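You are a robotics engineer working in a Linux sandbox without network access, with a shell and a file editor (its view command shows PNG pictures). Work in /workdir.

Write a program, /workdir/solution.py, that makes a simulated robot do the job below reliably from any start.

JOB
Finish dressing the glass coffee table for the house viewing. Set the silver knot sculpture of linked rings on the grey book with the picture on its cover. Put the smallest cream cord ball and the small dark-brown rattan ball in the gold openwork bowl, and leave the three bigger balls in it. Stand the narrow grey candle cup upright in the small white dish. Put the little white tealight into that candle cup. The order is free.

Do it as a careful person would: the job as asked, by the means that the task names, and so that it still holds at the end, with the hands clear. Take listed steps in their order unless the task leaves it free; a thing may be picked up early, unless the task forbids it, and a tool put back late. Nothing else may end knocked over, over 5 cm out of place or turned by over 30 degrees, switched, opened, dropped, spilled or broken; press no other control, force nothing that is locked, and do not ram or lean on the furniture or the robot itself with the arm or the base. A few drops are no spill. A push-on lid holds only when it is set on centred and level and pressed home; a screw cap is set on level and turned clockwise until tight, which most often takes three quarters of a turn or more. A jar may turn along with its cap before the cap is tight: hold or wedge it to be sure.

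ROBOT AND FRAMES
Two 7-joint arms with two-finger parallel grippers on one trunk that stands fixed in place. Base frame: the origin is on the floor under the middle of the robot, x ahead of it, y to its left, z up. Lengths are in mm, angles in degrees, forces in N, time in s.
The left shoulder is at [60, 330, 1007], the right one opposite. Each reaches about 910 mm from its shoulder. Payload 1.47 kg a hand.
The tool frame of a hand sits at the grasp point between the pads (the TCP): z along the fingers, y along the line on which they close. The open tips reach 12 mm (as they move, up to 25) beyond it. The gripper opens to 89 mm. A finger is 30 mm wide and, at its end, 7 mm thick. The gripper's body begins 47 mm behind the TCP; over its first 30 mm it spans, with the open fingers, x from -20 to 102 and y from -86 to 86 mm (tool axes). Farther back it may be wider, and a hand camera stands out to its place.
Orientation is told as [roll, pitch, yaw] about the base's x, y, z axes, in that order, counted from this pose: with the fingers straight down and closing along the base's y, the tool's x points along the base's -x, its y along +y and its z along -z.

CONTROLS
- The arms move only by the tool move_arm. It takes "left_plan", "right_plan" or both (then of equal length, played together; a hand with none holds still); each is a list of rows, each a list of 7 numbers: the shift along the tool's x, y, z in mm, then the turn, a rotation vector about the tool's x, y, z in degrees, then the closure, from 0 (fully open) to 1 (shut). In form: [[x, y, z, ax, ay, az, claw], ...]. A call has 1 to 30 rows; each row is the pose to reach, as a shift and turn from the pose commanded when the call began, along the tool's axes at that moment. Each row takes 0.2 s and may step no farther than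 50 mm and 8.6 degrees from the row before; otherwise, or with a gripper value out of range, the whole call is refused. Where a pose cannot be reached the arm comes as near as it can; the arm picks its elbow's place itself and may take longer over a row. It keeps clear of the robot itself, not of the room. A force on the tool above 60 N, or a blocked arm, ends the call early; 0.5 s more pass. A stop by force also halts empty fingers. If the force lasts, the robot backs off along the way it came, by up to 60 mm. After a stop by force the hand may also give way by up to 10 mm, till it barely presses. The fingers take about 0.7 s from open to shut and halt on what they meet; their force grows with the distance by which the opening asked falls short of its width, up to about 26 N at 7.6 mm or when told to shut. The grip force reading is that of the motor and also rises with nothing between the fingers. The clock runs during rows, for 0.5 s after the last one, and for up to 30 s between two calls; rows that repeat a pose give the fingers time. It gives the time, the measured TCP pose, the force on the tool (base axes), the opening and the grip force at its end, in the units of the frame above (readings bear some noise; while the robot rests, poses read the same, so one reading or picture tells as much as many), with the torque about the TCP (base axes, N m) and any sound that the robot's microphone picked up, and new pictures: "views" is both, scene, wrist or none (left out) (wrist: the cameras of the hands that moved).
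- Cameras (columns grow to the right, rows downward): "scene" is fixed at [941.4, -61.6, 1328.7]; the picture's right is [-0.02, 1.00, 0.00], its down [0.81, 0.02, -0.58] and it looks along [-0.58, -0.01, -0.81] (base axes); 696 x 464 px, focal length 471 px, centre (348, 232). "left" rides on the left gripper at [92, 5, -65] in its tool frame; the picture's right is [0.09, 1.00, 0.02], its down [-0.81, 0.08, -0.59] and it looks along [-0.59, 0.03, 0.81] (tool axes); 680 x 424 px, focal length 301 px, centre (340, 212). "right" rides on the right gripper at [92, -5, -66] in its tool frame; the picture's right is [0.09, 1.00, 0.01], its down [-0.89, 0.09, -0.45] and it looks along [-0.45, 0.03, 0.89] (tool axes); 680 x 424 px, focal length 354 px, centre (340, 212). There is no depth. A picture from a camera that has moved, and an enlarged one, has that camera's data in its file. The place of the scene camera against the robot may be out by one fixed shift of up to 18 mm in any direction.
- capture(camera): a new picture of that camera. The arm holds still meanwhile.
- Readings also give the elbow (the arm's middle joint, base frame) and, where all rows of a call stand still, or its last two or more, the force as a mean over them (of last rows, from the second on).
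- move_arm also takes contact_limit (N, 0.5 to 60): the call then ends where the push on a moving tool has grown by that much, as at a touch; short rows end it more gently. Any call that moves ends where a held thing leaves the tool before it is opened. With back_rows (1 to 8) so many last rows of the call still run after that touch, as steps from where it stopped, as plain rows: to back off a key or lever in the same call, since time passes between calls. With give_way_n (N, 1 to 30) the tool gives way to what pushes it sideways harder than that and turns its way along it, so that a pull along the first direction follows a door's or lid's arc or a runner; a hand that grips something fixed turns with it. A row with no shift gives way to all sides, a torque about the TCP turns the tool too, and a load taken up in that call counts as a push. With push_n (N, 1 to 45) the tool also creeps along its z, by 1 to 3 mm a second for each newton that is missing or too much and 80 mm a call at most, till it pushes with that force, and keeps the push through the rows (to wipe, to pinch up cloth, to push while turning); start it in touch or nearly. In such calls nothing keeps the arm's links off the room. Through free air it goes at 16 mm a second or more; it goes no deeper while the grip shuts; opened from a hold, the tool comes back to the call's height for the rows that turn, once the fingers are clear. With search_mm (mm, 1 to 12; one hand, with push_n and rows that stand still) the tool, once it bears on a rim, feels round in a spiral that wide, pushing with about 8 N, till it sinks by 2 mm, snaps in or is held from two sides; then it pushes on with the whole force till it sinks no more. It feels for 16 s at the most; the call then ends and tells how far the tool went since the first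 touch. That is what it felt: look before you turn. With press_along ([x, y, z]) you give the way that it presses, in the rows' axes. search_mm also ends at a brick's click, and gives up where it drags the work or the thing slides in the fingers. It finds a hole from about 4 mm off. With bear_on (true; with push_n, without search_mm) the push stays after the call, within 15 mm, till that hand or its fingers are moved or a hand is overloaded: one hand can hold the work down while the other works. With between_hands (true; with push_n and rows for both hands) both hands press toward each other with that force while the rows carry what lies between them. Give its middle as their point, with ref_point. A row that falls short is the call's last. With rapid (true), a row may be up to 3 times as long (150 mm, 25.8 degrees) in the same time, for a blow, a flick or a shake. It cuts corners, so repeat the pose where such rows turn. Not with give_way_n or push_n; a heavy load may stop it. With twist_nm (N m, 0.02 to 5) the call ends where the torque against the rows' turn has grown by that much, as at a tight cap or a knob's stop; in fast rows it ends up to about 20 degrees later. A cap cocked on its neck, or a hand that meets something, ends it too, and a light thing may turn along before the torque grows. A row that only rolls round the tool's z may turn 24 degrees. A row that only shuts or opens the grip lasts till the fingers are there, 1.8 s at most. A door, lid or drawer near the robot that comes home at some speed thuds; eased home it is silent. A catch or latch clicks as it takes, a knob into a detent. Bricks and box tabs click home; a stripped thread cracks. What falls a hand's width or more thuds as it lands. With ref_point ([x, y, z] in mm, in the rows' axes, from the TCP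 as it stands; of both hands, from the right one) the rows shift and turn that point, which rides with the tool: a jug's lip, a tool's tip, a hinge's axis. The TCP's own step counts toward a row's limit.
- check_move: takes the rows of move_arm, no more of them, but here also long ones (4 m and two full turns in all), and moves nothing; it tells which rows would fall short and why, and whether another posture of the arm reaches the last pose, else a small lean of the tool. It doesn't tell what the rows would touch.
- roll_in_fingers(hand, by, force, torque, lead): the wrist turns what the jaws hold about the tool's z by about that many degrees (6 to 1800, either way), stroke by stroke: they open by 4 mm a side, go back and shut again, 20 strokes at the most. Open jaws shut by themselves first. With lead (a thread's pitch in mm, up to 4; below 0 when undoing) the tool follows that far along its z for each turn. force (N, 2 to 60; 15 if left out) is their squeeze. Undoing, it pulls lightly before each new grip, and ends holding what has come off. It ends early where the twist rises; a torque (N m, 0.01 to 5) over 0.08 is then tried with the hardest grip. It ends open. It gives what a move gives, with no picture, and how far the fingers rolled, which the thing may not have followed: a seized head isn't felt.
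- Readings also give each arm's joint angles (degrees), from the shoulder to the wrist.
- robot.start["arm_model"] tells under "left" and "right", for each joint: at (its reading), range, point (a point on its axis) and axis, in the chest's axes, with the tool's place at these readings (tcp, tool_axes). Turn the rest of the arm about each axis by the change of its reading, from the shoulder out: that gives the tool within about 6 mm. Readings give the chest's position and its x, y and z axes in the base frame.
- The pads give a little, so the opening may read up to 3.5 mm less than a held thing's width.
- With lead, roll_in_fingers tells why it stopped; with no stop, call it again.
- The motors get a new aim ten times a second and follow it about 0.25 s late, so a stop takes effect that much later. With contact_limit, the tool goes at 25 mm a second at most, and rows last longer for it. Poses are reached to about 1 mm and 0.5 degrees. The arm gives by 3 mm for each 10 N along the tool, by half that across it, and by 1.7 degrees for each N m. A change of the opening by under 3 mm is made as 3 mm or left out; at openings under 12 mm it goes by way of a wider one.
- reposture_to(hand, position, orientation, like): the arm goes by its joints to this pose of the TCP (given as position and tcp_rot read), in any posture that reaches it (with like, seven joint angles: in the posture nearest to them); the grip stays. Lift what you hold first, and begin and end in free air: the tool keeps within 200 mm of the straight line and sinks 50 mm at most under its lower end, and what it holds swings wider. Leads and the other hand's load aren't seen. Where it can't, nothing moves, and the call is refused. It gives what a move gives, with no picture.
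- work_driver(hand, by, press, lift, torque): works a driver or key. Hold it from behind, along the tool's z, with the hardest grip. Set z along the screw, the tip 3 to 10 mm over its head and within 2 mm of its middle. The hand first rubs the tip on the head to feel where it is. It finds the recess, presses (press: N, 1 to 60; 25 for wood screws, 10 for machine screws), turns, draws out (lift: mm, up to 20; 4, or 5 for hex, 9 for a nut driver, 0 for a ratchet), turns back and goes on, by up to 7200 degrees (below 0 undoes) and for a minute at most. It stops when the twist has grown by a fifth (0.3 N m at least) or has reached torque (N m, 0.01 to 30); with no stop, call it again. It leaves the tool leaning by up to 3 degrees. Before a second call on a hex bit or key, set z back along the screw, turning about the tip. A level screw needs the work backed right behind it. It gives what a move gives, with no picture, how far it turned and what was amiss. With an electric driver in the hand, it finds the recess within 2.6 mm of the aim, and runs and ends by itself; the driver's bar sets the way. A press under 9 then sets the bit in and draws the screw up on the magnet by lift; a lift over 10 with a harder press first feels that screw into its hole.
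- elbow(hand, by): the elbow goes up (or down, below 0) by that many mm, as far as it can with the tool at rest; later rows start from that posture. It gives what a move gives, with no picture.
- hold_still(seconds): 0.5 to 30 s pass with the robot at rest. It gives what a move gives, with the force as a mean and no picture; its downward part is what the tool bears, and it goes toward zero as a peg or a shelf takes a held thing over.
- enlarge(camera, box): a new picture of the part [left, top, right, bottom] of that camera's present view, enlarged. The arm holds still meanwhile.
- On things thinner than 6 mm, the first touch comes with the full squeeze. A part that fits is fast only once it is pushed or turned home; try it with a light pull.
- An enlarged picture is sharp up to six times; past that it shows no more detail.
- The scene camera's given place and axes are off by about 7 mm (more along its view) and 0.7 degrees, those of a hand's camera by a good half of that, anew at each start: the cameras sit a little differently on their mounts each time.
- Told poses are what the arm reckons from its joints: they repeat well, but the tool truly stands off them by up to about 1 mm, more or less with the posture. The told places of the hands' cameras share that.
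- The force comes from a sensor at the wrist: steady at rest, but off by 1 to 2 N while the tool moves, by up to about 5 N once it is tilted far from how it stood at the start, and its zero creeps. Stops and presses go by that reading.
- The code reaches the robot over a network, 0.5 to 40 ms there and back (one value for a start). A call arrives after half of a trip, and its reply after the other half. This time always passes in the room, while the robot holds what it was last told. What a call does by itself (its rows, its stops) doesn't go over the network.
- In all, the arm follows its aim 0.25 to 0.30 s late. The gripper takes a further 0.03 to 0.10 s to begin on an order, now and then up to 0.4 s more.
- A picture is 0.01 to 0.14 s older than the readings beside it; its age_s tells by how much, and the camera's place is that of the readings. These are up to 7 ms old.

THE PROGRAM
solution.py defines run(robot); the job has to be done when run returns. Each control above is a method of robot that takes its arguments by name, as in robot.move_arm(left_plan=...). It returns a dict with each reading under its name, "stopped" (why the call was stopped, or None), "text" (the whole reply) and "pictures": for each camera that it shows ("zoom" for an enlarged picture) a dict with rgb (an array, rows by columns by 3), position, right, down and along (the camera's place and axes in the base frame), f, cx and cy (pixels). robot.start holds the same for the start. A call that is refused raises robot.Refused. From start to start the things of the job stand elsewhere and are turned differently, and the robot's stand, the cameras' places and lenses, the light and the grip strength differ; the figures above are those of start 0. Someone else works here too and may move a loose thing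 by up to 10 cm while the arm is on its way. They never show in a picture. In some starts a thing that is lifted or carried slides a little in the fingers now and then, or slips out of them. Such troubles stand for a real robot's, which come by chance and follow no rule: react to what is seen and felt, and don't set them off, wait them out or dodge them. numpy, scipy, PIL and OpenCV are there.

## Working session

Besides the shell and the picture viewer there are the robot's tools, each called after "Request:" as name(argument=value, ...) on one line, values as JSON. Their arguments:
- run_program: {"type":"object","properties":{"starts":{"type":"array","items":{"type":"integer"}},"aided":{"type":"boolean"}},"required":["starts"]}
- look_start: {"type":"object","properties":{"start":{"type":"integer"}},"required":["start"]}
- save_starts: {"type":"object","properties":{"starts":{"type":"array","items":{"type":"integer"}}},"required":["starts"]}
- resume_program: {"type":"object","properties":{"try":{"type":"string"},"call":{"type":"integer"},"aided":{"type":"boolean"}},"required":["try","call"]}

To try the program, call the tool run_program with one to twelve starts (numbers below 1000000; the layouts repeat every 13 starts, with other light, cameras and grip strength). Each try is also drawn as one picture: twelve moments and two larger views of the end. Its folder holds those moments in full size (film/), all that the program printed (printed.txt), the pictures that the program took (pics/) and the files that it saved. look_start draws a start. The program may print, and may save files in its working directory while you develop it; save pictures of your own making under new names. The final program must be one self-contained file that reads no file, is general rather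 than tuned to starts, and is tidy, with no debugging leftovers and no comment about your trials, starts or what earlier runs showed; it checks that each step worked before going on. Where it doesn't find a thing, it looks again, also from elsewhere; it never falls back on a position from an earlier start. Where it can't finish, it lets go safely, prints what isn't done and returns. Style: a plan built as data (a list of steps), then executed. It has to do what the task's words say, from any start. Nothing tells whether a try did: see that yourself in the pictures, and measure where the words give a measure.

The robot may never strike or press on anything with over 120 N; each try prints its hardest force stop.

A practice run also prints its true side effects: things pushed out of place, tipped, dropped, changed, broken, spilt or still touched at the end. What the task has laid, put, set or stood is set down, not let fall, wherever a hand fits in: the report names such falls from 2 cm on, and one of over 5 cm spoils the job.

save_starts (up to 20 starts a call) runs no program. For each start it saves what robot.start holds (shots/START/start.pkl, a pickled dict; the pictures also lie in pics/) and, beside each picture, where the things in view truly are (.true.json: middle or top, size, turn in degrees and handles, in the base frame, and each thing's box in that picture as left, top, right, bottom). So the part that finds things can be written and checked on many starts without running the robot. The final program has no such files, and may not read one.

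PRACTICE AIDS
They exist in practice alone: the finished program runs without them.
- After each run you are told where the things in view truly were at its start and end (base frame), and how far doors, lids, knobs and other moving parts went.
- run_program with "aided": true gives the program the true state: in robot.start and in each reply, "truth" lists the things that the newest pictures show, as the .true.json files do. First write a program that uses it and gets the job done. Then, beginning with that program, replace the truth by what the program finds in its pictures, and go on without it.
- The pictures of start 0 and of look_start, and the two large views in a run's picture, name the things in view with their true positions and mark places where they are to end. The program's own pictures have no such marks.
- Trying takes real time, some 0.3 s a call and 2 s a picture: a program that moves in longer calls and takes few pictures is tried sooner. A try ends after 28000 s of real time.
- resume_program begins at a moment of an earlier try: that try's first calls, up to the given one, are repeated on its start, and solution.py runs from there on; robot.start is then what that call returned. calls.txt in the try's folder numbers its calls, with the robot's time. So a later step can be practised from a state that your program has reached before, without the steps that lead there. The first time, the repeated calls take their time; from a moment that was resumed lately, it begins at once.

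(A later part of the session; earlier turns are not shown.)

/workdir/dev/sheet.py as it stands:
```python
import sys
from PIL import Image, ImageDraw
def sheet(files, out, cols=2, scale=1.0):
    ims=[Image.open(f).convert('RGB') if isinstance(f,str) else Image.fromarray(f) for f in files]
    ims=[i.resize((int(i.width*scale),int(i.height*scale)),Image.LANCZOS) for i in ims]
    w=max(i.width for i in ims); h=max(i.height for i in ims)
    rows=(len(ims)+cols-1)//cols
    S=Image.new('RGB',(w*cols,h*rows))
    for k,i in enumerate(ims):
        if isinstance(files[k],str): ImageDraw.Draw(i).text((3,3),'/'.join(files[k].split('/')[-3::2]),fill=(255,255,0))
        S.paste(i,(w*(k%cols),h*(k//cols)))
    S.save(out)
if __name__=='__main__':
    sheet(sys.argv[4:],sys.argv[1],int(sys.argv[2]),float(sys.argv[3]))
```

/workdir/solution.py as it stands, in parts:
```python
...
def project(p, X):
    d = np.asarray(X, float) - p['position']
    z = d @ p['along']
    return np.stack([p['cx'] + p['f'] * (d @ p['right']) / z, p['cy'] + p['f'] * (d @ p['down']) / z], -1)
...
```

View /workdir/dev/a.png

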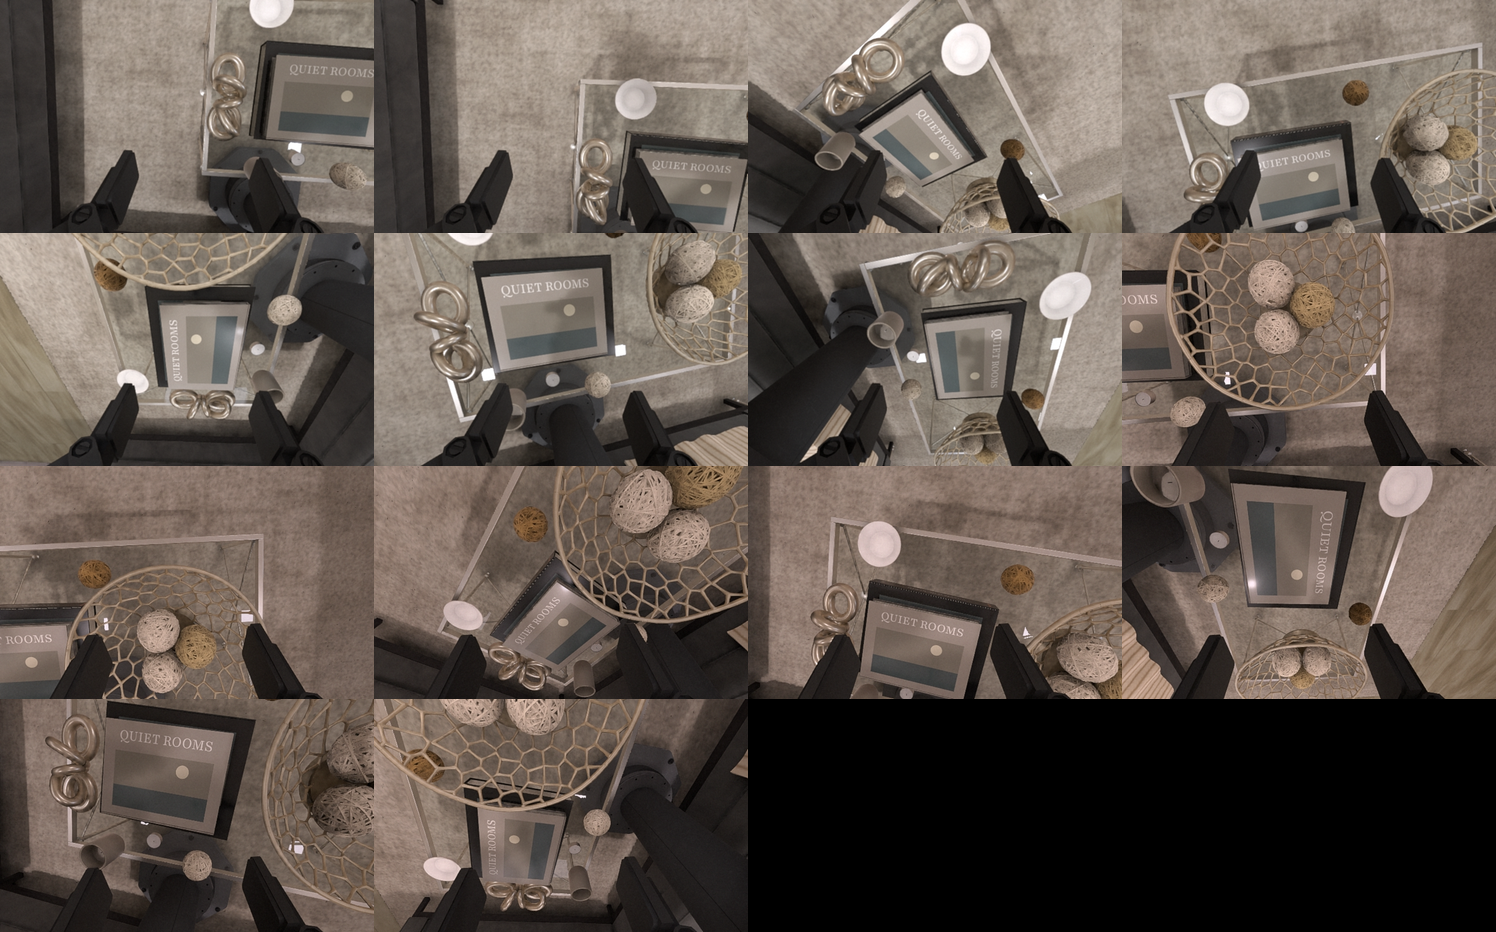

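Request:
run_program(starts=[40,41,42,43,44,45,46,47,48,49,50,51], aided=true)

```text
start 40: the program ran to its end; ended at 46 s after 19 calls; force stops 0; side effects: none; picture: runs/010_start40/film.png
truly, at the start (base frame, mm): knot sculpture middle [453.0, -276.0, 430.0], turned -4.0 degrees; grey design book middle [450.0, -72.0, 435.0], turned -91.0 degrees; small cotton cord ball middle [668.0, 160.0, 419.0], turned 0.0 degrees; openwork bowl top [461.0, 295.0, 417.0], turned 79.0 degrees; small rattan ball middle [274.0, 2.0, 418.0], turned -87.0 degrees; narrow candle cup middle [623.0, -176.0, 430.0], turned 69.0 degrees; trinket dish top [260.0, -128.0, 395.0], turned -94.0 degrees; tealight middle [667.0, -34.0, 396.0], turned 32.0 degrees; votive top [623.0, -176.0, 392.0], turned 69.0 degrees; grey design book cover middle [452.0, -72.0, 444.0], turned to -0.0 degrees (shut 0.0, open 175.0); black photo book cover middle [453.0, -60.0, 423.0], turned to -0.0 degrees (shut 0.0, open 175.0); black photo book middle [454.0, -61.0, 406.0], turned 82.0 degrees; medium cotton cord ball middle [456.0, 246.0, 463.0], turned 73.0 degrees; medium cotton cord ball middle [504.0, 318.0, 462.0], turned 81.0 degrees; openwork bowl middle [461.0, 295.0, 458.0], turned 79.0 degrees; trinket dish middle [260.0, -128.0, 399.0], turned -94.0 degrees
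truly, at the end (base frame, mm): knot sculpture middle [453.0, -276.0, 430.0], turned -4.0 degrees; grey design book middle [450.0, -72.0, 435.0], turned -91.0 degrees; small cotton cord ball middle [668.0, 160.0, 419.0], turned 0.0 degrees; openwork bowl top [461.0, 295.0, 417.0], turned 79.0 degrees; small rattan ball middle [274.0, 2.0, 418.0], turned -87.0 degrees; narrow candle cup middle [623.0, -176.0, 430.0], turned 69.0 degrees; trinket dish top [260.0, -128.0, 395.0], turned -94.0 degrees; tealight middle [667.0, -34.0, 396.0], turned 32.0 degrees; votive top [623.0, -176.0, 392.0], turned 69.0 degrees; medium twine ball middle [420.0, 321.0, 462.0], turned 75.0 degrees; medium cotton cord ball middle [504.0, 318.0, 462.0], turned 81.0 degrees; openwork bowl middle [461.0, 295.0, 458.0], turned 79.0 degrees; medium cotton cord ball middle [456.0, 246.0, 463.0], turned 73.0 degrees
truly, parts that move: grey design book cover turns from 0 (shut) to 175 (open) degrees: -0 at the start, -0 to -0 on the way, -0 at the end; black photo book cover turns from 0 (shut) to 175 (open) degrees: -0 at the start, -0 to -0 on the way, -0 at the end

start 41: the program ran to its end; ended at 43 s after 19 calls; force stops 0; side effects: none; picture: runs/010_start41/film.png
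truly, at the start (base frame, mm): knot sculpture middle [525.0, 264.0, 435.0], turned 174.0 degrees; grey design book middle [538.0, 72.0, 440.0], turned 85.0 degrees; small cotton cord ball middle [313.0, -74.0, 422.0], turned 84.0 degrees; openwork bowl top [487.0, -288.0, 421.0], turned -149.0 degrees; small rattan ball middle [690.0, -165.0, 422.0], turned 84.0 degrees; narrow candle cup middle [330.0, 251.0, 434.0], turned 75.0 degrees; trinket dish top [742.0, 179.0, 400.0], turned -77.0 degrees; tealight middle [347.0, 79.0, 400.0], turned -11.0 degrees; votive top [330.0, 251.0, 396.0], turned 75.0 degrees; medium cotton cord ball middle [525.0, -259.0, 466.0], turned -154.0 degrees; medium cotton cord ball middle [442.0, -272.0, 465.0], turned -147.0 degrees; openwork bowl middle [487.0, -288.0, 460.0], turned -149.0 degrees; medium twine ball middle [495.0, -335.0, 464.0], turned -152.0 degrees; grey design book cover middle [537.0, 72.0, 450.0], turned to -0.0 degrees (shut 0.0, open 175.0); black photo book cover middle [514.0, 51.0, 428.0], turned to -0.0 degrees (shut 0.0, open 175.0); glass coffee table middle [511.0, -116.0, 199.0], turned 84.0 degrees
truly, at the end (base frame, mm): knot sculpture middle [525.0, 264.0, 435.0], turned 174.0 degrees; grey design book middle [538.0, 72.0, 440.0], turned 85.0 degrees; small cotton cord ball middle [313.0, -74.0, 422.0], turned 84.0 degrees; small rattan ball middle [690.0, -165.0, 422.0], turned 84.0 degrees; narrow candle cup middle [330.0, 251.0, 434.0], turned 75.0 degrees; trinket dish top [742.0, 179.0, 400.0], turned -77.0 degrees; tealight middle [347.0, 79.0, 400.0], turned -11.0 degrees; votive top [330.0, 251.0, 396.0], turned 75.0 degrees; medium twine ball middle [495.0, -335.0, 464.0], turned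 -152.0 degrees; medium cotton cord ball middle [442.0, -272.0, 465.0], turned -147.0 degrees; openwork bowl middle [487.0, -288.0, 460.0], turned -149.0 degrees; medium cotton cord ball middle [525.0, -259.0, 466.0], turned -154.0 degrees
truly, parts that move: grey design book cover turns from 0 (shut) to 175 (open) degrees: -0 at the start, -0 to -0 on the way, -0 at the end; black photo book cover turns from 0 (shut) to 175 (open) degrees: -0 at the start, -0 to -0 on the way, -0 at the end

start 42: the program ran to its end; ended at 45 s after 19 calls; force stops 0; side effects: none; picture: runs/010_start42/film.png
truly, at the start (base frame, mm): knot sculpture middle [510.0, -250.0, 426.0], turned -175.0 degrees; grey design book middle [486.0, -17.0, 430.0], turned -98.0 degrees; small cotton cord ball middle [686.0, -43.0, 416.0], turned 170.0 degrees; small rattan ball middle [318.0, 49.0, 416.0], turned -103.0 degrees; narrow candle cup middle [704.0, -223.0, 428.0], turned -86.0 degrees; trinket dish top [306.0, -184.0, 393.0], turned 85.0 degrees; tealight middle [718.0, -135.0, 393.0], turned -22.0 degrees; votive top [704.0, -223.0, 389.0], turned -86.0 degrees; medium cotton cord ball middle [517.0, 336.0, 460.0], turned 170.0 degrees; medium twine ball middle [447.0, 291.0, 458.0], turned 172.0 degrees; trinket dish middle [306.0, -184.0, 396.0], turned 85.0 degrees; openwork bowl middle [468.0, 334.0, 455.0], turned 176.0 degrees; medium cotton cord ball middle [440.0, 374.0, 459.0], turned 178.0 degrees
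truly, at the end (base frame, mm): knot sculpture middle [510.0, -250.0, 426.0], turned -175.0 degrees; grey design book middle [486.0, -17.0, 430.0], turned -98.0 degrees; small cotton cord ball middle [686.0, -43.0, 416.0], turned 170.0 degrees; small rattan ball middle [318.0, 49.0, 416.0], turned -103.0 degrees; narrow candle cup middle [704.0, -223.0, 428.0], turned -86.0 degrees; trinket dish top [306.0, -184.0, 393.0], turned 85.0 degrees; tealight middle [718.0, -135.0, 393.0], turned -22.0 degrees; votive top [704.0, -223.0, 389.0], turned -86.0 degrees; medium cotton cord ball middle [440.0, 374.0, 459.0], turned 178.0 degrees; openwork bowl middle [468.0, 334.0, 455.0], turned 176.0 degrees; medium cotton cord ball middle [517.0, 336.0, 460.0], turned 170.0 degrees; medium twine ball middle [447.0, 291.0, 458.0], turned 172.0 degrees
truly, parts that move: grey design book cover turns from 0 (shut) to 175 (open) degrees: -0 at the start, -0 to -0 on the way, -0 at the end; black photo book cover turns from 0 (shut) to 175 (open) degrees: -0 at the start, -0 to -0 on the way, -0 at the end

start 43: the program ran to its end; ended at 44 s after 19 calls; force stops 0; side effects: none; picture: runs/010_start43/film.png
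truly, at the start (base frame, mm): knot sculpture middle [478.0, -313.0, 442.0], turned -2.0 degrees; grey design book middle [475.0, -87.0, 447.0], turned -83.0 degrees; small cotton cord ball middle [673.0, 38.0, 429.0], turned -91.0 degrees; openwork bowl top [460.0, 260.0, 426.0], turned -116.0 degrees; small rattan ball middle [301.0, 23.0, 428.0], turned 9.0 degrees; narrow candle cup middle [664.0, -253.0, 440.0], turned 80.0 degrees; trinket dish top [271.0, -167.0, 405.0], turned -92.0 degrees; tealight middle [674.0, -146.0, 406.0], turned 18.0 degrees; votive top [664.0, -253.0, 402.0], turned 80.0 degrees; medium twine ball middle [493.0, 225.0, 470.0], turned -119.0 degrees; openwork bowl middle [460.0, 260.0, 466.0], turned -116.0 degrees; medium cotton cord ball middle [476.0, 306.0, 472.0], turned -121.0 degrees; medium cotton cord ball middle [414.0, 249.0, 471.0], turned -113.0 degrees; grey design book cover middle [477.0, -87.0, 457.0], turned to -0.0 degrees (shut 0.0, open 175.0); black photo book cover middle [489.0, -98.0, 435.0], turned to -0.0 degrees (shut 0.0, open 175.0)
truly, at the end (base frame, mm): knot sculpture middle [478.0, -313.0, 442.0], turned -2.0 degrees; grey design book middle [475.0, -87.0, 447.0], turned -83.0 degrees; small cotton cord ball middle [673.0, 38.0, 429.0], turned -91.0 degrees; openwork bowl top [460.0, 260.0, 426.0], turned -116.0 degrees; small rattan ball middle [301.0, 23.0, 428.0], turned 9.0 degrees; narrow candle cup middle [664.0, -253.0, 440.0], turned 80.0 degrees; trinket dish top [271.0, -167.0, 405.0], turned -92.0 degrees; tealight middle [674.0, -146.0, 406.0], turned 18.0 degrees; votive top [664.0, -253.0, 402.0], turned 80.0 degrees; medium cotton cord ball middle [476.0, 306.0, 472.0],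 turned -121.0 degrees; medium cotton cord ball middle [414.0, 249.0, 471.0], turned -113.0 degrees; openwork bowl middle [460.0, 260.0, 466.0], turned -116.0 degrees; medium twine ball middle [493.0, 225.0, 470.0], turned -119.0 degrees
truly, parts that move: grey design book cover turns from 0 (shut) to 175 (open) degrees: -0 at the start, -0 to -0 on the way, -0 at the end; black photo book cover turns from 0 (shut) to 175 (open) degrees: -0 at the start, -0 to -0 on the way, -0 at the end

start 44: the program ran to its end; ended at 44 s after 19 calls; force stops 0; side effects: none; picture: runs/010_start44/film.png
truly, at the start (base frame, mm): knot sculpture middle [495.0, -246.0, 431.0], turned 1.0 degrees; grey design book middle [476.0, -49.0, 436.0], turned -85.0 degrees; small cotton cord ball middle [663.0, 58.0, 420.0], turned 174.0 degrees; small rattan ball middle [289.0, 62.0, 419.0], turned 173.0 degrees; narrow candle cup middle [680.0, -137.0, 431.0], turned -72.0 degrees; trinket dish top [290.0, -190.0, 397.0], turned -81.0 degrees; tealight middle [688.0, -30.0, 397.0], turned 78.0 degrees; votive top [680.0, -137.0, 393.0], turned -72.0 degrees; grey design book cover middle [477.0, -49.0, 445.0], turned to -0.0 degrees (shut 0.0, open 175.0); black photo book cover middle [489.0, -27.0, 424.0], turned to -0.0 degrees (shut 0.0, open 175.0); medium twine ball middle [471.0, 273.0, 462.0], turned -138.0 degrees; black photo book middle [491.0, -27.0, 407.0], turned 94.0 degrees; medium cotton cord ball middle [483.0, 355.0, 463.0], turned -141.0 degrees; openwork bowl middle [452.0, 317.0, 458.0], turned -135.0 degrees; trinket dish middle [290.0, -190.0, 400.0], turned -81.0 degrees; medium cotton cord ball middle [404.0, 322.0, 462.0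], turned -133.0 degrees
truly, at the end (base frame, mm): knot sculpture middle [495.0, -246.0, 431.0], turned 1.0 degrees; grey design book middle [476.0, -49.0, 436.0], turned -85.0 degrees; small cotton cord ball middle [663.0, 58.0, 420.0], turned 174.0 degrees; small rattan ball middle [289.0, 62.0, 419.0], turned 173.0 degrees; narrow candle cup middle [680.0, -137.0, 431.0], turned -72.0 degrees; trinket dish top [290.0, -190.0, 397.0], turned -81.0 degrees; tealight middle [688.0, -30.0, 397.0], turned 78.0 degrees; votive top [680.0, -137.0, 393.0], turned -72.0 degrees; medium cotton cord ball middle [483.0, 355.0, 463.0], turned -141.0 degrees; medium cotton cord ball middle [404.0, 322.0, 462.0], turned -133.0 degrees; openwork bowl middle [452.0, 317.0, 458.0], turned -135.0 degrees; medium twine ball middle [471.0, 273.0, 462.0], turned -138.0 degrees
truly, parts that move: grey design book cover turns from 0 (shut) to 175 (open) degrees: -0 at the start, -0 to -0 on the way, -0 at the end; black photo book cover turns from 0 (shut) to 175 (open) degrees: -0 at the start, -0 to -0 on the way, -0 at the end

start 45: the program ran to its end; ended at 45 s after 19 calls; force stops 0; side effects: none; picture: runs/010_start45/film.png
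truly, at the start (base frame, mm): knot sculpture middle [530.0, -289.0, 448.0], turned -4.0 degrees; grey design book middle [522.0, -93.0, 453.0], turned -81.0 degrees; small cotton cord ball middle [732.0, 61.0, 436.0], turned -94.0 degrees; small rattan ball middle [303.0, 34.0, 436.0], turned 143.0 degrees; narrow candle cup middle [724.0, -281.0, 448.0], turned -17.0 degrees; trinket dish top [311.0, -85.0, 413.0], turned -106.0 degrees; tealight middle [706.0, -184.0, 414.0], turned -161.0 degrees; votive top [724.0, -281.0, 410.0], turned -17.0 degrees; medium cotton cord ball middle [535.0, 250.0, 480.0], turned 65.0 degrees; medium cotton cord ball middle [591.0, 313.0, 479.0], turned 72.0 degrees; openwork bowl middle [546.0, 297.0, 474.0], turned 70.0 degrees; medium twine ball middle [510.0, 328.0, 478.0], turned 67.0 degrees; grey design book cover middle [524.0, -93.0, 462.0], turned to -0.0 degrees (shut 0.0, open 175.0); black photo book cover middle [514.0, -86.0, 441.0], turned to -0.0 degrees (shut 0.0, open 175.0); glass coffee table middle [530.0, 95.0, 210.0], turned -94.0 degrees; black photo book middle [516.0, -86.0, 424.0], turned 88.0 degrees
truly, at the end (base frame, mm): knot sculpture middle [530.0, -289.0, 448.0], turned -4.0 degrees; grey design book middle [522.0, -93.0, 453.0], turned -81.0 degrees; small cotton cord ball middle [732.0, 61.0, 436.0], turned -94.0 degrees; small rattan ball middle [303.0, 34.0, 436.0], turned 143.0 degrees; narrow candle cup middle [724.0, -281.0, 448.0], turned -17.0 degrees; trinket dish top [311.0, -85.0, 413.0], turned -106.0 degrees; tealight middle [706.0, -184.0, 414.0], turned -161.0 degrees; votive top [724.0, -281.0, 410.0], turned -17.0 degrees; medium twine ball middle [510.0, 328.0,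 478.0], turned 67.0 degrees; openwork bowl middle [546.0, 297.0, 474.0], turned 70.0 degrees; medium cotton cord ball middle [591.0, 313.0, 479.0], turned 72.0 degrees; medium cotton cord ball middle [535.0, 250.0, 480.0], turned 65.0 degrees
truly, parts that move: grey design book cover turns from 0 (shut) to 175 (open) degrees: -0 at the start, -0 to -0 on the way, -0 at the end; black photo book cover turns from 0 (shut) to 175 (open) degrees: -0 at the start, -0 to -0 on the way, -0 at the end

start 46: the program ran to its end; ended at 44 s after 19 calls; force stops 0; side effects: none; picture: runs/010_start46/film.png
truly, at the start (base frame, mm): knot sculpture middle [465.0, -263.0, 423.0], turned -7.0 degrees; grey design book middle [475.0, -64.0, 428.0], turned -93.0 degrees; small cotton cord ball middle [676.0, 67.0, 409.0], turned -96.0 degrees; small rattan ball middle [308.0, 160.0, 408.0], turned -96.0 degrees; narrow candle cup middle [634.0, -280.0, 420.0], turned -97.0 degrees; trinket dish top [274.0, -44.0, 386.0], turned 6.0 degrees; tealight middle [639.0, -58.0, 387.0], turned -72.0 degrees; votive top [634.0, -280.0, 383.0], turned -97.0 degrees; medium cotton cord ball middle [533.0, 296.0, 451.0], turned 127.0 degrees; medium twine ball middle [455.0, 311.0, 449.0], turned 129.0 degrees; openwork bowl middle [498.0, 327.0, 445.0], turned 132.0 degrees; medium cotton cord ball middle [505.0, 373.0, 450.0], turned 134.0 degrees; grey design book cover middle [476.0, -64.0, 438.0], turned to -0.0 degrees (shut 0.0, open 175.0); black photo book cover middle [480.0, -40.0, 416.0], turned to -0.0 degrees (shut 0.0, open 175.0); glass coffee table middle [483.0, 109.0, 189.0], turned -97.0 degrees; black photo book middle [481.0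, -40.0, 398.0], turned 93.0 degrees
truly, at the end (base frame, mm): knot sculpture middle [465.0, -263.0, 423.0], turned -7.0 degrees; grey design book middle [475.0, -64.0, 428.0], turned -93.0 degrees; small cotton cord ball middle [676.0, 67.0, 409.0], turned -96.0 degrees; small rattan ball middle [308.0, 160.0, 408.0], turned -96.0 degrees; narrow candle cup middle [634.0, -280.0, 420.0], turned -97.0 degrees; trinket dish top [274.0, -44.0, 386.0], turned 6.0 degrees; tealight middle [639.0, -58.0, 387.0], turned -72.0 degrees; medium cotton cord ball middle [505.0, 373.0, 450.0], turned 134.0 degrees; medium twine ball middle [455.0, 311.0, 449.0], turned 129.0 degrees; openwork bowl middle [498.0, 327.0, 445.0], turned 132.0 degrees; medium cotton cord ball middle [533.0, 296.0, 451.0], turned 127.0 degrees
truly, parts that move: grey design book cover turns from 0 (shut) to 175 (open) degrees: -0 at the start, -0 to -0 on the way, -0 at the end; black photo book cover turns from 0 (shut) to 175 (open) degrees: -0 at the start, -0 to -0 on the way, -0 at the end

start 47: the program ran to its end; ended at 43 s after 19 calls; force stops 0; side effects: none; picture: runs/010_start47/film.png
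truly, at the start (base frame, mm): knot sculpture middle [534.0, -301.0, 435.0], turned 2.0 degrees; grey design book middle [510.0, -108.0, 440.0], turned -162.0 degrees; small cotton cord ball middle [712.0, -60.0, 424.0], turned -65.0 degrees; small rattan ball middle [262.0, 10.0, 423.0], turned 100.0 degrees; narrow candle cup middle [707.0, -290.0, 435.0], turned -88.0 degrees; trinket dish top [309.0, -202.0, 401.0], turned 77.0 degrees; tealight middle [724.0, -198.0, 401.0], turned 83.0 degrees; votive top [707.0, -290.0, 397.0], turned -88.0 degrees; medium cotton cord ball middle [516.0, 213.0, 466.0], turned 11.0 degrees; grey design book cover middle [511.0, -109.0, 450.0], turned to -0.0 degrees (shut 0.0, open 175.0)
truly, at the end (base frame, mm): knot sculpture middle [534.0, -301.0, 435.0], turned 2.0 degrees; grey design book middle [510.0, -108.0, 440.0], turned -162.0 degrees; small cotton cord ball middle [712.0, -60.0, 424.0], turned -65.0 degrees; openwork bowl top [480.0, 245.0, 422.0], turned 9.0 degrees; small rattan ball middle [262.0, 10.0, 423.0], turned 100.0 degrees; narrow candle cup middle [707.0, -290.0, 435.0], turned -88.0 degrees; trinket dish top [309.0, -202.0, 401.0], turned 77.0 degrees; tealight middle [724.0, -198.0, 401.0], turned 83.0 degrees; votive top [707.0, -290.0, 397.0], turned -88.0 degrees; medium twine ball middle [491.0, 292.0, 466.0], turned 5.0 degrees; medium cotton cord ball middle [433.0, 233.0, 467.0], turned 3.0 degrees; openwork bowl middle [480.0, 245.0, 462.0], turned 9.0 degrees; medium cotton cord ball middle [516.0, 213.0, 466.0], turned 11.0 degrees
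truly, parts that move: grey design book cover turns from 0 (shut) to 175 (open) degrees: -0 at the start, -0 to -0 on the way, -0 at the end; black photo book cover turns from 0 (shut) to 175 (open) degrees: -0 at the start, -0 to -0 on the way, -0 at the end

start 48: the program ran to its end; ended at 43 s after 19 calls; force stops 0; side effects: none; picture: runs/010_start48/film.png
truly, at the start (base frame, mm): knot sculpture middle [394.0, -315.0, 435.0], turned 6.0 degrees; grey design book middle [486.0, -77.0, 440.0], turned 81.0 degrees; small cotton cord ball middle [656.0, 42.0, 422.0], turned -48.0 degrees; small rattan ball middle [254.0, -1.0, 421.0], turned 57.0 degrees; narrow candle cup middle [668.0, -296.0, 433.0], turned -147.0 degrees; trinket dish top [265.0, -167.0, 399.0], turned -85.0 degrees; tealight middle [665.0, -154.0, 399.0], turned 105.0 degrees; votive top [668.0, -296.0, 395.0], turned -147.0 degrees; grey design book cover middle [484.0, -76.0, 450.0], turned to -0.0 degrees (shut 0.0, open 175.0); black photo book cover middle [473.0, -93.0, 427.0], turned to -0.0 degrees (shut 0.0, open 175.0); trinket dish middle [265.0, -167.0, 402.0], turned -85.0 degrees; black photo book middle [475.0, -94.0, 410.0], turned 81.0 degrees; medium cotton cord ball middle [398.0, 230.0, 466.0], turned 69.0 degrees; medium cotton cord ball middle [450.0, 298.0, 464.0], turned 77.0 degrees
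truly, at the end (base frame, mm): knot sculpture middle [394.0, -315.0, 435.0], turned 6.0 degrees; grey design book middle [486.0, -77.0, 440.0], turned 81.0 degrees; small cotton cord ball middle [656.0, 42.0, 422.0], turned -48.0 degrees; openwork bowl top [406.0, 278.0, 420.0], turned 75.0 degrees; small rattan ball middle [254.0, -1.0, 421.0], turned 57.0 degrees; narrow candle cup middle [668.0, -296.0, 433.0], turned -147.0 degrees; trinket dish top [265.0, -167.0, 399.0], turned -85.0 degrees; tealight middle [665.0, -154.0, 399.0], turned 105.0 degrees; votive top [668.0, -296.0, 395.0], turned -147.0 degrees; medium twine ball middle [368.0, 307.0, 464.0], turned 71.0 degrees; medium cotton cord ball middle [450.0, 298.0, 464.0], turned 77.0 degrees; openwork bowl middle [406.0, 278.0, 460.0], turned 75.0 degrees; medium cotton cord ball middle [398.0, 230.0, 466.0], turned 69.0 degrees
truly, parts that move: grey design book cover turns from 0 (shut) to 175 (open) degrees: -0 at the start, -0 to -0 on the way, -0 at the end; black photo book cover turns from 0 (shut) to 175 (open) degrees: -0 at the start, -0 to -0 on the way, -0 at the end

start 49: the program ran to its end; ended at 44 s after 19 calls; force stops 0; side effects: none; picture: runs/010_start49/film.png
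truly, at the start (base frame, mm): knot sculpture middle [560.0, -289.0, 432.0], turned -143.0 degrees; grey design book middle [508.0, -83.0, 437.0], turned -168.0 degrees; small cotton cord ball middle [695.0, 31.0, 423.0], turned 62.0 degrees; small rattan ball middle [309.0, 2.0, 421.0], turned 167.0 degrees; narrow candle cup middle [738.0, -150.0, 434.0], turned -143.0 degrees; trinket dish top [333.0, -179.0, 399.0], turned -121.0 degrees; tealight middle [705.0, -60.0, 399.0], turned -1.0 degrees; votive top [738.0, -150.0, 395.0], turned -143.0 degrees; medium cotton cord ball middle [490.0, 278.0, 466.0], turned 174.0 degrees; grey design book cover middle [509.0, -85.0, 446.0], turned to -0.0 degrees (shut 0.0, open 175.0); medium twine ball middle [423.0, 228.0, 465.0], turned 176.0 degrees; black photo book cover middle [522.0, -89.0, 425.0], turned to -0.0 degrees (shut 0.0, open 175.0); openwork bowl middle [441.0, 272.0, 461.0], turned 180.0 degrees; trinket dish middle [333.0, -179.0, 402.0], turned -121.0 degrees; black photo book middle [522.0, -87.0, 409.0], turned -166.0 degrees; medium cotton cord ball middle [410.0, 310.0, 465.0], turned -178.0 degrees
truly, at the end (base frame, mm): knot sculpture middle [560.0, -289.0, 432.0], turned -143.0 degrees; grey design book middle [508.0, -83.0, 437.0], turned -168.0 degrees; small cotton cord ball middle [695.0, 31.0, 423.0], turned 62.0 degrees; openwork bowl top [441.0, 272.0, 420.0], turned 180.0 degrees; small rattan ball middle [309.0, 2.0, 421.0], turned 167.0 degrees; narrow candle cup middle [738.0, -150.0, 434.0], turned -143.0 degrees; trinket dish top [333.0, -179.0, 399.0], turned -121.0 degrees; tealight middle [705.0, -60.0, 399.0], turned -1.0 degrees; votive top [738.0, -150.0, 395.0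], turned -143.0 degrees; medium cotton cord ball middle [410.0, 310.0, 465.0], turned -178.0 degrees; medium cotton cord ball middle [490.0, 278.0, 466.0], turned 174.0 degrees; openwork bowl middle [441.0, 272.0, 461.0], turned 180.0 degrees; medium twine ball middle [423.0, 228.0, 465.0], turned 176.0 degrees
truly, parts that move: grey design book cover turns from 0 (shut) to 175 (open) degrees: -0 at the start, -0 to -0 on the way, -0 at the end; black photo book cover turns from 0 (shut) to 175 (open) degrees: -0 at the start, -0 to -0 on the way, -0 at the end

start 50: the program ran to its end; ended at 44 s after 19 calls; force stops 0; side effects: none; picture: runs/010_start50/film.png
truly, at the start (base frame, mm): knot sculpture middle [496.0, -241.0, 436.0], turned 0.0 degrees; grey design book middle [478.0, -40.0, 441.0], turned -97.0 degrees; small cotton cord ball middle [684.0, 92.0, 423.0], turned -36.0 degrees; openwork bowl top [453.0, 348.0, 421.0], turned 2.0 degrees; small rattan ball middle [260.0, 49.0, 422.0], turned 114.0 degrees; narrow candle cup middle [670.0, -236.0, 434.0], turned -90.0 degrees; trinket dish top [267.0, -94.0, 399.0], turned -179.0 degrees; tealight middle [683.0, -21.0, 400.0], turned 153.0 degrees; votive top [670.0, -236.0, 396.0], turned -90.0 degrees; medium cotton cord ball middle [485.0, 312.0, 465.0], turned 4.0 degrees; grey design book cover middle [480.0, -40.0, 450.0], turned to -0.0 degrees (shut 0.0, open 175.0); openwork bowl middle [453.0, 348.0, 460.0], turned 2.0 degrees; trinket dish middle [267.0, -94.0, 403.0], turned -179.0 degrees
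truly, at the end (base frame, mm): knot sculpture middle [496.0, -241.0, 436.0], turned 0.0 degrees; grey design book middle [478.0, -40.0, 441.0], turned -97.0 degrees; small cotton cord ball middle [684.0, 92.0, 423.0], turned -36.0 degrees; small rattan ball middle [260.0, 49.0, 422.0], turned 114.0 degrees; narrow candle cup middle [670.0, -236.0, 434.0], turned -90.0 degrees; trinket dish top [267.0, -94.0, 399.0], turned -179.0 degrees; tealight middle [683.0, -21.0, 400.0], turned 153.0 degrees; votive top [670.0, -236.0, 396.0], turned -90.0 degrees; medium twine ball middle [469.0, 392.0, 464.0], turned -1.0 degrees; medium cotton cord ball middle [405.0, 341.0, 466.0], turned -3.0 degrees; openwork bowl middle [453.0, 348.0, 460.0], turned 2.0 degrees; medium cotton cord ball middle [485.0, 312.0, 465.0], turned 4.0 degrees
truly, parts that move: grey design book cover turns from 0 (shut) to 175 (open) degrees: -0 at the start, -0 to -0 on the way, -0 at the end; black photo book cover turns from 0 (shut) to 175 (open) degrees: -0 at the start, -0 to -0 on the way, -0 at the end

start 51: the program ran to its end; ended at 46 s after 19 calls; force stops 0; side effects: none; picture: runs/010_start51/film.png
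truly, at the start (base frame, mm): knot sculpture middle [470.0, -206.0, 425.0], turned 167.0 degrees; grey design book middle [501.0, 17.0, 430.0], turned -95.0 degrees; small cotton cord ball middle [675.0, 108.0, 415.0], turned -94.0 degrees; small rattan ball middle [304.0, 185.0, 414.0], turned -94.0 degrees; narrow candle cup middle [667.0, -218.0, 426.0], turned -31.0 degrees; trinket dish top [273.0, 39.0, 392.0], turned 162.0 degrees; tealight middle [666.0, 17.0, 392.0], turned 126.0 degrees; votive top [667.0, -218.0, 388.0], turned -31.0 degrees; medium cotton cord ball middle [496.0, 299.0, 459.0], turned 90.0 degrees; openwork bowl middle [486.0, 348.0, 454.0], turned 96.0 degrees; medium cotton cord ball middle [521.0, 382.0, 458.0], turned 98.0 degrees; medium twine ball middle [440.0, 361.0, 457.0], turned 92.0 degrees; grey design book cover middle [503.0, 17.0, 439.0], turned to -0.0 degrees (shut 0.0, open 175.0); black photo book cover middle [488.0, 1.0, 418.0], turned to -0.0 degrees (shut 0.0, open 175.0); glass coffee table middle [480.0, 143.0, 195.0], turned -94.0 degrees; black photo book middle [490.0, 1.0, 402.0], turned 83.0 degrees
truly, at the end (base frame, mm): knot sculpture middle [470.0, -206.0, 425.0], turned 167.0 degrees; grey design book middle [501.0, 17.0, 430.0], turned -95.0 degrees; small cotton cord ball middle [675.0, 108.0, 415.0], turned -94.0 degrees; small rattan ball middle [304.0, 185.0, 414.0], turned -94.0 degrees; narrow candle cup middle [667.0, -218.0, 426.0], turned -31.0 degrees; trinket dish top [273.0, 39.0, 392.0], turned 162.0 degrees; tealight middle [666.0, 17.0, 392.0], turned 126.0 degrees; medium twine ball middle [440.0, 361.0, 457.0], turned 92.0 degrees; openwork bowl middle [486.0, 348.0, 454.0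], turned 96.0 degrees; medium cotton cord ball middle [496.0, 299.0, 459.0], turned 90.0 degrees
truly, parts that move: grey design book cover turns from 0 (shut) to 175 (open) degrees: -0 at the start, -0 to -0 on the way, -0 at the end; black photo book cover turns from 0 (shut) to 175 (open) degrees: -0 at the start, -0 to -0 on the way, -0 at the end
```

```bash
cd /workdir
mkdir -p src; cat > src/00_head.py <<'EOF'
"""Dress the glass coffee table: knot on the book, small balls in the bowl, cup in the dish, tealight in the cup.

Things are found by matching the outlines of simple shape models against the edges in the hand
cameras' pictures. Lengths are in mm, angles in degrees, all in the base frame.
"""
import itertools
from dataclasses import dataclass, field, replace

import cv2
import numpy as np
from scipy import ndimage
from scipy.optimize import least_squares
from scipy.spatial.transform import Rotation

HANDS = ("left", "right")
SIDE = {"left": 1.0, "right": -1.0}
UP = np.array([0.0, 0.0, 1.0])
FINGERS_DOWN = np.diag([-1.0, 1.0, -1.0])
FULL_OPENING = 89.0


# ---------------------------------------------------------------- geometry

def unit(v):
    return v / np.maximum(np.linalg.norm(v, axis=-1, keepdims=True), 1e-9)


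def turn(axes, angles):
    return Rotation.from_euler(axes, angles, degrees=True).as_matrix()


def heading(v):
    return float(np.degrees(np.arctan2(v[1], v[0])))


def direction(yaw):
    return np.array([np.cos(np.radians(yaw)), np.sin(np.radians(yaw)), 0.0])


def wrapped(angle):
    return (angle + 180.0) % 360.0 - 180.0


def flat_distance(a, b):
    return float(np.hypot(a[0] - b[0], a[1] - b[1]))


def tip_reach(opening):
    """How far the fingertips stand beyond the TCP: they swing on 55 mm links."""
    return float(np.sqrt(55.0 ** 2 - (opening / 2 - 9.5) ** 2) - 30.2)
EOF
cat > src/10_view.py <<'EOF'


# ---------------------------------------------------------------- pictures

class View:
    """One picture of a hand camera, with the pose of the hand and the camera's mount error."""

    def __init__(self, picture, hand, pose, opening, mount):
        self.rgb = np.ascontiguousarray(picture["rgb"])
        self.hand, self.pose, self.opening = hand, pose, opening
        self.focal = picture["f"]
        self.middle = np.array([picture["cx"], picture["cy"]]) - 0.5
        self.told_eye = np.array(picture["position"], float)
        self.told_axes = np.column_stack([picture["right"], picture["down"], picture["along"]])
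        self.set_mount(mount)
        self.clear = self._clear_of_fingers()
        self._edges = {}

    def set_mount(self, mount):
        self.eye = self.told_eye + self.told_axes @ mount[:3]
        self.axes = self.told_axes @ Rotation.from_rotvec(mount[3:], degrees=True).as_matrix()

    def project(self, points):
        local = (points - self.eye) @ self.axes
        return local[..., :2] / np.maximum(local[..., 2:], 1.0) * self.focal + self.middle

    def rays(self, pixels):
        flat = (pixels - self.middle) / self.focal
        return unit(np.concatenate([flat, np.ones_like(flat[..., :1])], -1) @ self.axes.T)

    def cells(self, pixels):
        """Rows and columns of the pixels; those outside land on the border, which is never clear."""
        height, width = self.rgb.shape[:2]
        return (np.clip(pixels[..., 1] + 0.5, 0, height - 1).astype(np.intp),
                np.clip(pixels[..., 0] + 0.5, 0, width - 1).astype(np.intp))

    def _clear_of_fingers(self):
        clear = np.zeros(self.rgb.shape[:2], np.uint8)
        clear[3:-3, 3:-3] = 1
        position, axes = self.pose
        tip, pad = tip_reach(self.opening), self.opening / 2
        blocks = [((-16, 16), (pad - 0.5, pad + 8), (tip - 14, tip + 1)),
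                  ((-16, 16), (pad - 0.5, pad + 13), (tip - 45, tip - 9)),
                  ((-19, 19), (pad - 1, pad + 45), (-75, tip - 42)),
                  ((-22, 22), (0, 60), (-75, -46))]
        for block, side in itertools.product(blocks, (1, -1)):
            corners = np.array(list(itertools.product(*block))) * [1, side, 1]
            pixels = self.project(position + corners @ axes.T)
            cv2.fillConvexPoly(clear, cv2.convexHull(np.rint(pixels).astype(np.int32)), 0)
        return cv2.erode(clear, np.ones((7, 7), np.uint8)) > 0

    def tones(self):
        """Log brightness and two colour differences, in which shade only adds an offset."""
        red, green, blue = np.moveaxis(np.log(self.rgb.astype(np.float32) + 20.0), -1, 0)
        return np.dstack([(red + green + blue) / 3, red - blue, red + blue - 2 * green])

    def edges(self, blur):
        """Per pixel the edge normal as a doubled-angle vector: of length near 1 on a clear edge, else near 0."""
        if blur not in self._edges:
            tones = cv2.GaussianBlur(self.tones(), (0, 0), max(0.7, 0.4 * blur))
            gx, gy = (cv2.Scharr(tones, cv2.CV_32F, *order, scale=1 / 32) for order in ((1, 0), (0, 1)))
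            tensor = np.dstack([(gx * gx - gy * gy).sum(-1), (2 * gx * gy).sum(-1), (gx * gx + gy * gy).sum(-1)])
            tensor *= self.clear[..., None] / np.sqrt(tensor[..., 2:] + 1e-4)
            tensor = cv2.GaussianBlur(tensor, (0, 0), blur)
            self._edges[blur] = tensor[..., :2] / (tensor[..., 2:] + 0.012 / np.sqrt(blur, dtype=np.float32))
        return self._edges[blur]


def ray_gaps(first, second, pixels_first, pixels_second):
    """For matched pixels of two views: by how many pixels their rays miss each other, and where they meet."""
    a, b = first.rays(pixels_first), second.rays(pixels_second)
    base = second.eye - first.eye
    across = np.cross(a, b)
    sine = np.maximum(np.linalg.norm(across, axis=1), 1e-6)
    depth_a = (np.cross(base, b) * across).sum(1) / sine ** 2
    spread = np.hypot(np.linalg.norm(np.cross(base, a), axis=1), np.linalg.norm(np.cross(base, b), axis=1))
    return across @ base / spread * first.focal, first.eye + a * depth_a[:, None]


def match_views(views):
    """Pairs of views with the pixels at which they show the same features."""
    sift = cv2.SIFT_create(nfeatures=1200, contrastThreshold=0.012, enable_precise_upscale=True)
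    features = []
    for view in views:
        keys, descriptors = sift.detectAndCompute(cv2.cvtColor(view.rgb, cv2.COLOR_RGB2GRAY), view.clear.astype(np.uint8))
        if len(keys) > 1:
            features.append((view, np.array([key.pt for key in keys]), unit(descriptors)))
    pairs = []
    for (first, at_first, look_first), (second, at_second, look_second) in itertools.combinations(features, 2):
        if np.linalg.norm(first.eye - second.eye) < 60:
            continue
        unlike = 1 - look_first @ look_second.T
        best, runner_up = np.partition(unlike, 1, axis=1)[:, :2].T
        distinct = best < 0.6 * runner_up
        a, b = at_first[distinct], at_second[unlike.argmin(1)[distinct]]
        gaps, points = ray_gaps(first, second, a, b)
        good = (np.abs(gaps) < 9) & (points[:, 2] > -80) & (points[:, 2] < 620)
        if good.sum() >= 8:
            pairs.append((first, second, a[good], b[good]))
    return pairs


def calibrate(views):
    """Find each hand camera's mount error, so that rays to shared features meet; also gives these features in space."""
    pairs = match_views(views)
    expected = np.tile([4.0, 4.0, 4.0, 0.4, 0.4, 0.4], 2)

    def misfit(values):
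        for view in views:
            view.set_mount(values.reshape(2, 6)[HANDS.index(view.hand)])
        return np.concatenate([ray_gaps(*pair)[0] for pair in pairs] + [0.3 * values / expected] * 20)

    values = np.zeros(12)
    for tolerance in (2.0, 0.6):
        values = least_squares(misfit, values, loss="cauchy", f_scale=tolerance, x_scale=expected, max_nfev=12).x
    misfit(values)
    cloud = [points[np.abs(gaps) < 1.2] for gaps, points in (ray_gaps(*pair) for pair in pairs)]
    return dict(zip(HANDS, values.reshape(2, 6))), np.concatenate(cloud + [np.zeros((0, 3))])
EOF
cat > dev/build.sh <<'EOF'
cd /workdir; cat src/*.py > dev/sol.py
EOF
cat > dev/load.py <<'EOF'
import sys, glob, pickle, os, time, numpy as np, cv2
sys.path.insert(0,'/workdir/dev')
import sol
from sol import *
np.set_printoptions(precision=1, suppress=True, linewidth=170)
def load(s, cal=True):
    d=pickle.load(open(sorted(glob.glob(f'/workdir/runs/*_start{s}/survey.pkl'))[-1],'rb'))
    f=f'/workdir/dev/cal{s}.pkl'
    mk=lambda m:[View(v,v['hand'],v['pose'],v['width'],m[v['hand']]) for v in d['views']]
    m={h:np.zeros(6) for h in HANDS}; cloud=None
    if cal:
        if not os.path.exists(f): pickle.dump(calibrate(mk(m)),open(f,'wb'))
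        m,cloud=pickle.load(open(f,'rb'))
    return mk(m), d['truth'], cloud, m
EOF
sh dev/build.sh; cat > dev/t1.py <<'EOF'
from load import *
for s in range(39,52):
    t=time.time(); V,T,cloud,m=load(s)
    b=T['grey design book']; c=np.array(b['centre']); z=b['foot_top_z'][1]
    k=(np.linalg.norm(cloud[:,:2]-c[:2],axis=1)<110)&(abs(cloud[:,2]-z)<10)
    fl=cloud[cloud[:,2]<60,2]
    print(s,m['left'],m['right'],len(cloud),k.sum(),'book dz %.1f'%(np.median(cloud[k,2])-z),'floor %.1f'%np.median(fl),'%.1fs'%(time.time()-t))
from sheet import sheet
def ov(v):
    im=v.rgb.copy(); c,_=cv2.findContours(v.clear.astype(np.uint8),cv2.RETR_LIST,cv2.CHAIN_APPROX_NONE); im=(255*(im/255)**.6).astype(np.uint8); cv2.drawContours(im,c,-1,(255,0,0),1); return im
sheet([ov(V[0]),ov(V[8])],'/workdir/dev/a.png',2,.9)
EOF
cd dev; python3 t1.py
```

```text
39 [-4.6  0.1 -5.9 -0.1  0.2 -0. ] [ 2.9 -4.2  1.5  0.4 -0.6 -0.3] 1915 1360 book dz -0.8 floor 6.7 2.0s
40 [ 2.4  1.2 -7.8  0.2 -0.4  0.2] [2.5 1.9 3.  0.1 0.  0.2] 1984 958 book dz 0.3 floor 14.4 1.9s
41 [-0.4  2.8 10.7 -0.6  0.6  0. ] [-4.4 -0.4 -1.2 -0.1  0.3 -0.3] 1462 821 book dz -0.8 floor 4.5 1.9s
42 [ 3.1 -0.6 10.9 -0.2  0.1  0.5] [-0.1 -5.3  1.  -0.  -0.5 -0. ] 1993 1112 book dz -2.6 floor 5.5 2.2s
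43 [-1.1  0.2 -0.5 -0.5 -0.2 -0.3] [-1.   2.3 -1.8 -0.6 -0.1  0.1] 1526 517 book dz -0.1 floor 8.8 2.0s
44 [ 1.6  2.5 -4.  -0.   0.  -0.1] [ 1.5  2.3 -1.   0.4 -0.6  0.2] 2283 1590 book dz -0.9 floor 9.9 2.2s
45 [-2.1 -1.9  0.5  0.3 -0.2 -0. ] [-2.9 -3.5  4.5  0.1 -0.2 -0.3] 2210 1592 book dz -0.7 floor 11.0 2.2s
46 [-1.3  3.5 -4.8 -0.3  0.1 -0.7] [ 0.5  2.   2.3  0.5  0.1 -0.1] 1934 783 book dz -0.9 floor -1.9 1.9s
47 [ 0.2  2.5  1.   0.2 -0.1 -0.2] [-1.2 -1.7  8.9 -0.1  0.4  0.2] 1575 973 book dz 0.5 floor 1.0 1.9s
48 [-2.8 -0.3 10.5 -0.7  0.3  0.3] [-2.9 -2.6  6.2  0.1  0.  -0. ] 2455 1725 book dz -5.3 floor 6.2 2.2s
49 [ 0.9  0.2  2.6 -0.2 -0.  -0.2] [ 4.8 -0.2  3.5 -0.2  0.2  0. ] 1101 778 book dz 0.1 floor 7.7 1.6s
50 [ 1.   4.7  5.5 -0.3 -0.2  0.2] [-0.  -1.8 -1.6 -0.1 -0.  -0.1] 1843 1205 book dz 0.9 floor 5.9 2.1s
51 [-5.1 -1.3  4.5  0.4 -0.3 -0.3] [ 5.1 -1.1 -4.4  0.   0.5  0. ] 1705 1317 book dz -0.1 floor 6.7 2.2s
```

View /workdir/dev/a.png

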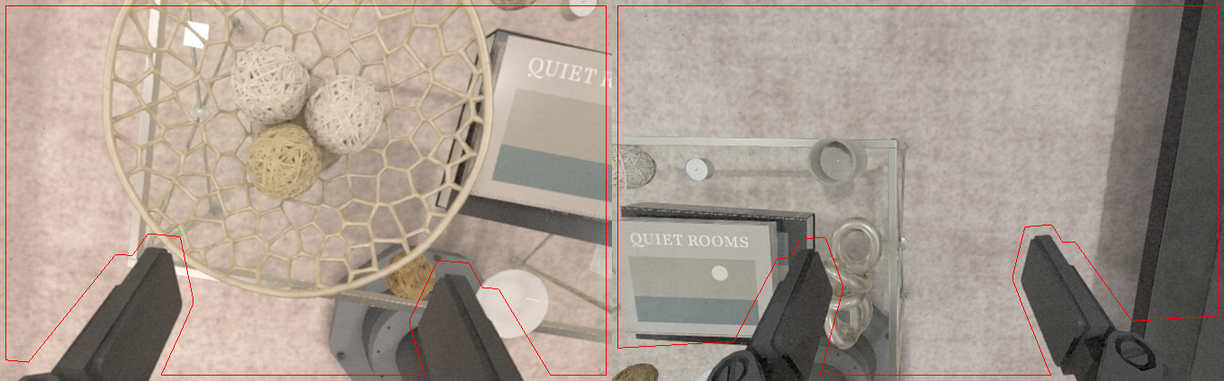

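```bash
cd /workdir/dev; cat > t2.py <<'EOF'
from load import *
for s in range(39,52):
    V,T,_,m=load(s,False); pairs=match_views(V); f0=[v.focal for v in V]
    b=T['grey design book']; c=np.array(b['centre']); z=b['foot_top_z'][1]
    out=[]
    for w,fs,ks in ((1.3,1e-4,1e-4),(.4,1e-4,1e-4),(.4,1,1)):
        ex=np.tile([4,4,4,.4,.4,.4,fs,ks],2)
        def und(v,p,x):
            k=x.reshape(2,8)[HANDS.index(v.hand),7]/100; q=(p-v.middle)/v.focal
            return v.middle+(p-v.middle)*(1+k*(q*q).sum(1,keepdims=True))
        def allg(x):
            for v,f in zip(V,f0):
                y=x.reshape(2,8)[HANDS.index(v.hand)]; v.set_mount(y[:6]); v.focal=f*(1+y[6]/100)
            return [ray_gaps(a,b_,und(a,p,x),und(b_,q,x)) for a,b_,p,q in pairs]
        def mis(x): return np.concatenate([g[0] for g in allg(x)]+[w/10*x/ex]*100)
        x=np.zeros(16)
        for tol in (2,.6): x=least_squares(mis,x,loss='cauchy',f_scale=tol,x_scale=ex,max_nfev=30).x
        G=allg(x); cloud=np.concatenate([p[abs(g)<1.2] for g,p in G]); r=np.median(abs(np.concatenate([g for g,p in G])))
        k=(np.linalg.norm(cloud[:,:2]-c[:2],axis=1)<110)&(abs(cloud[:,2]-z)<10)
        out.append('dz %5.1f r %.2f'%(np.median(cloud[k,2])-z,r))
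    print(s,out,x.reshape(2,8)[:,6:].ravel())
EOF
python3 t2.py
```

```text
39 ['dz  -0.8 r 0.20', 'dz  -0.7 r 0.20', 'dz  -0.9 r 0.19'] [ 0.1 -0.4  0.3 -0. ]
40 ['dz   0.3 r 0.21', 'dz   0.4 r 0.20', 'dz   0.4 r 0.20'] [-0.1  0.1  0.2  0. ]
41 ['dz  -0.7 r 0.29', 'dz  -0.9 r 0.28', 'dz  -0.9 r 0.28'] [-0.1 -0.3  0.3 -0. ]
42 ['dz  -2.5 r 0.31', 'dz  -2.8 r 0.31', 'dz  -2.5 r 0.30'] [-0.   0.3 -0.1  0.1]
43 ['dz  -0.0 r 0.21', 'dz   0.0 r 0.21', 'dz   0.1 r 0.21'] [0.2 0.1 0.2 0.1]
44 ['dz  -0.9 r 0.21', 'dz  -0.8 r 0.21', 'dz  -0.8 r 0.20'] [-0.1 -0.1  0.2  0.2]
45 ['dz  -0.7 r 0.47', 'dz  -0.8 r 0.47', 'dz  -0.9 r 0.45'] [-1.4  0.1 -1.6 -0. ]
46 ['dz  -0.9 r 0.24', 'dz  -0.8 r 0.24', 'dz  -0.9 r 0.23'] [-0.6 -0.4 -0.1  0.1]
47 ['dz   0.5 r 0.33', 'dz   0.4 r 0.33', 'dz   0.5 r 0.32'] [-0.8 -0.3 -0.5 -0.1]
48 ['dz  -5.2 r 0.43', 'dz  -5.5 r 0.43', 'dz  -5.5 r 0.43'] [ 0.3  0.4 -0.8  0. ]
49 ['dz   0.1 r 0.24', 'dz   0.0 r 0.24', 'dz   0.0 r 0.23'] [-0.7 -0.2 -0.7 -0.1]
50 ['dz   0.9 r 0.30', 'dz   0.8 r 0.30', 'dz   0.7 r 0.30'] [-0.5 -0.1 -0.1 -0.1]
51 ['dz  -0.1 r 0.41', 'dz  -0.1 r 0.40', 'dz  -0.6 r 0.40'] [-0.1 -0.4  0.2 -0.4]
```

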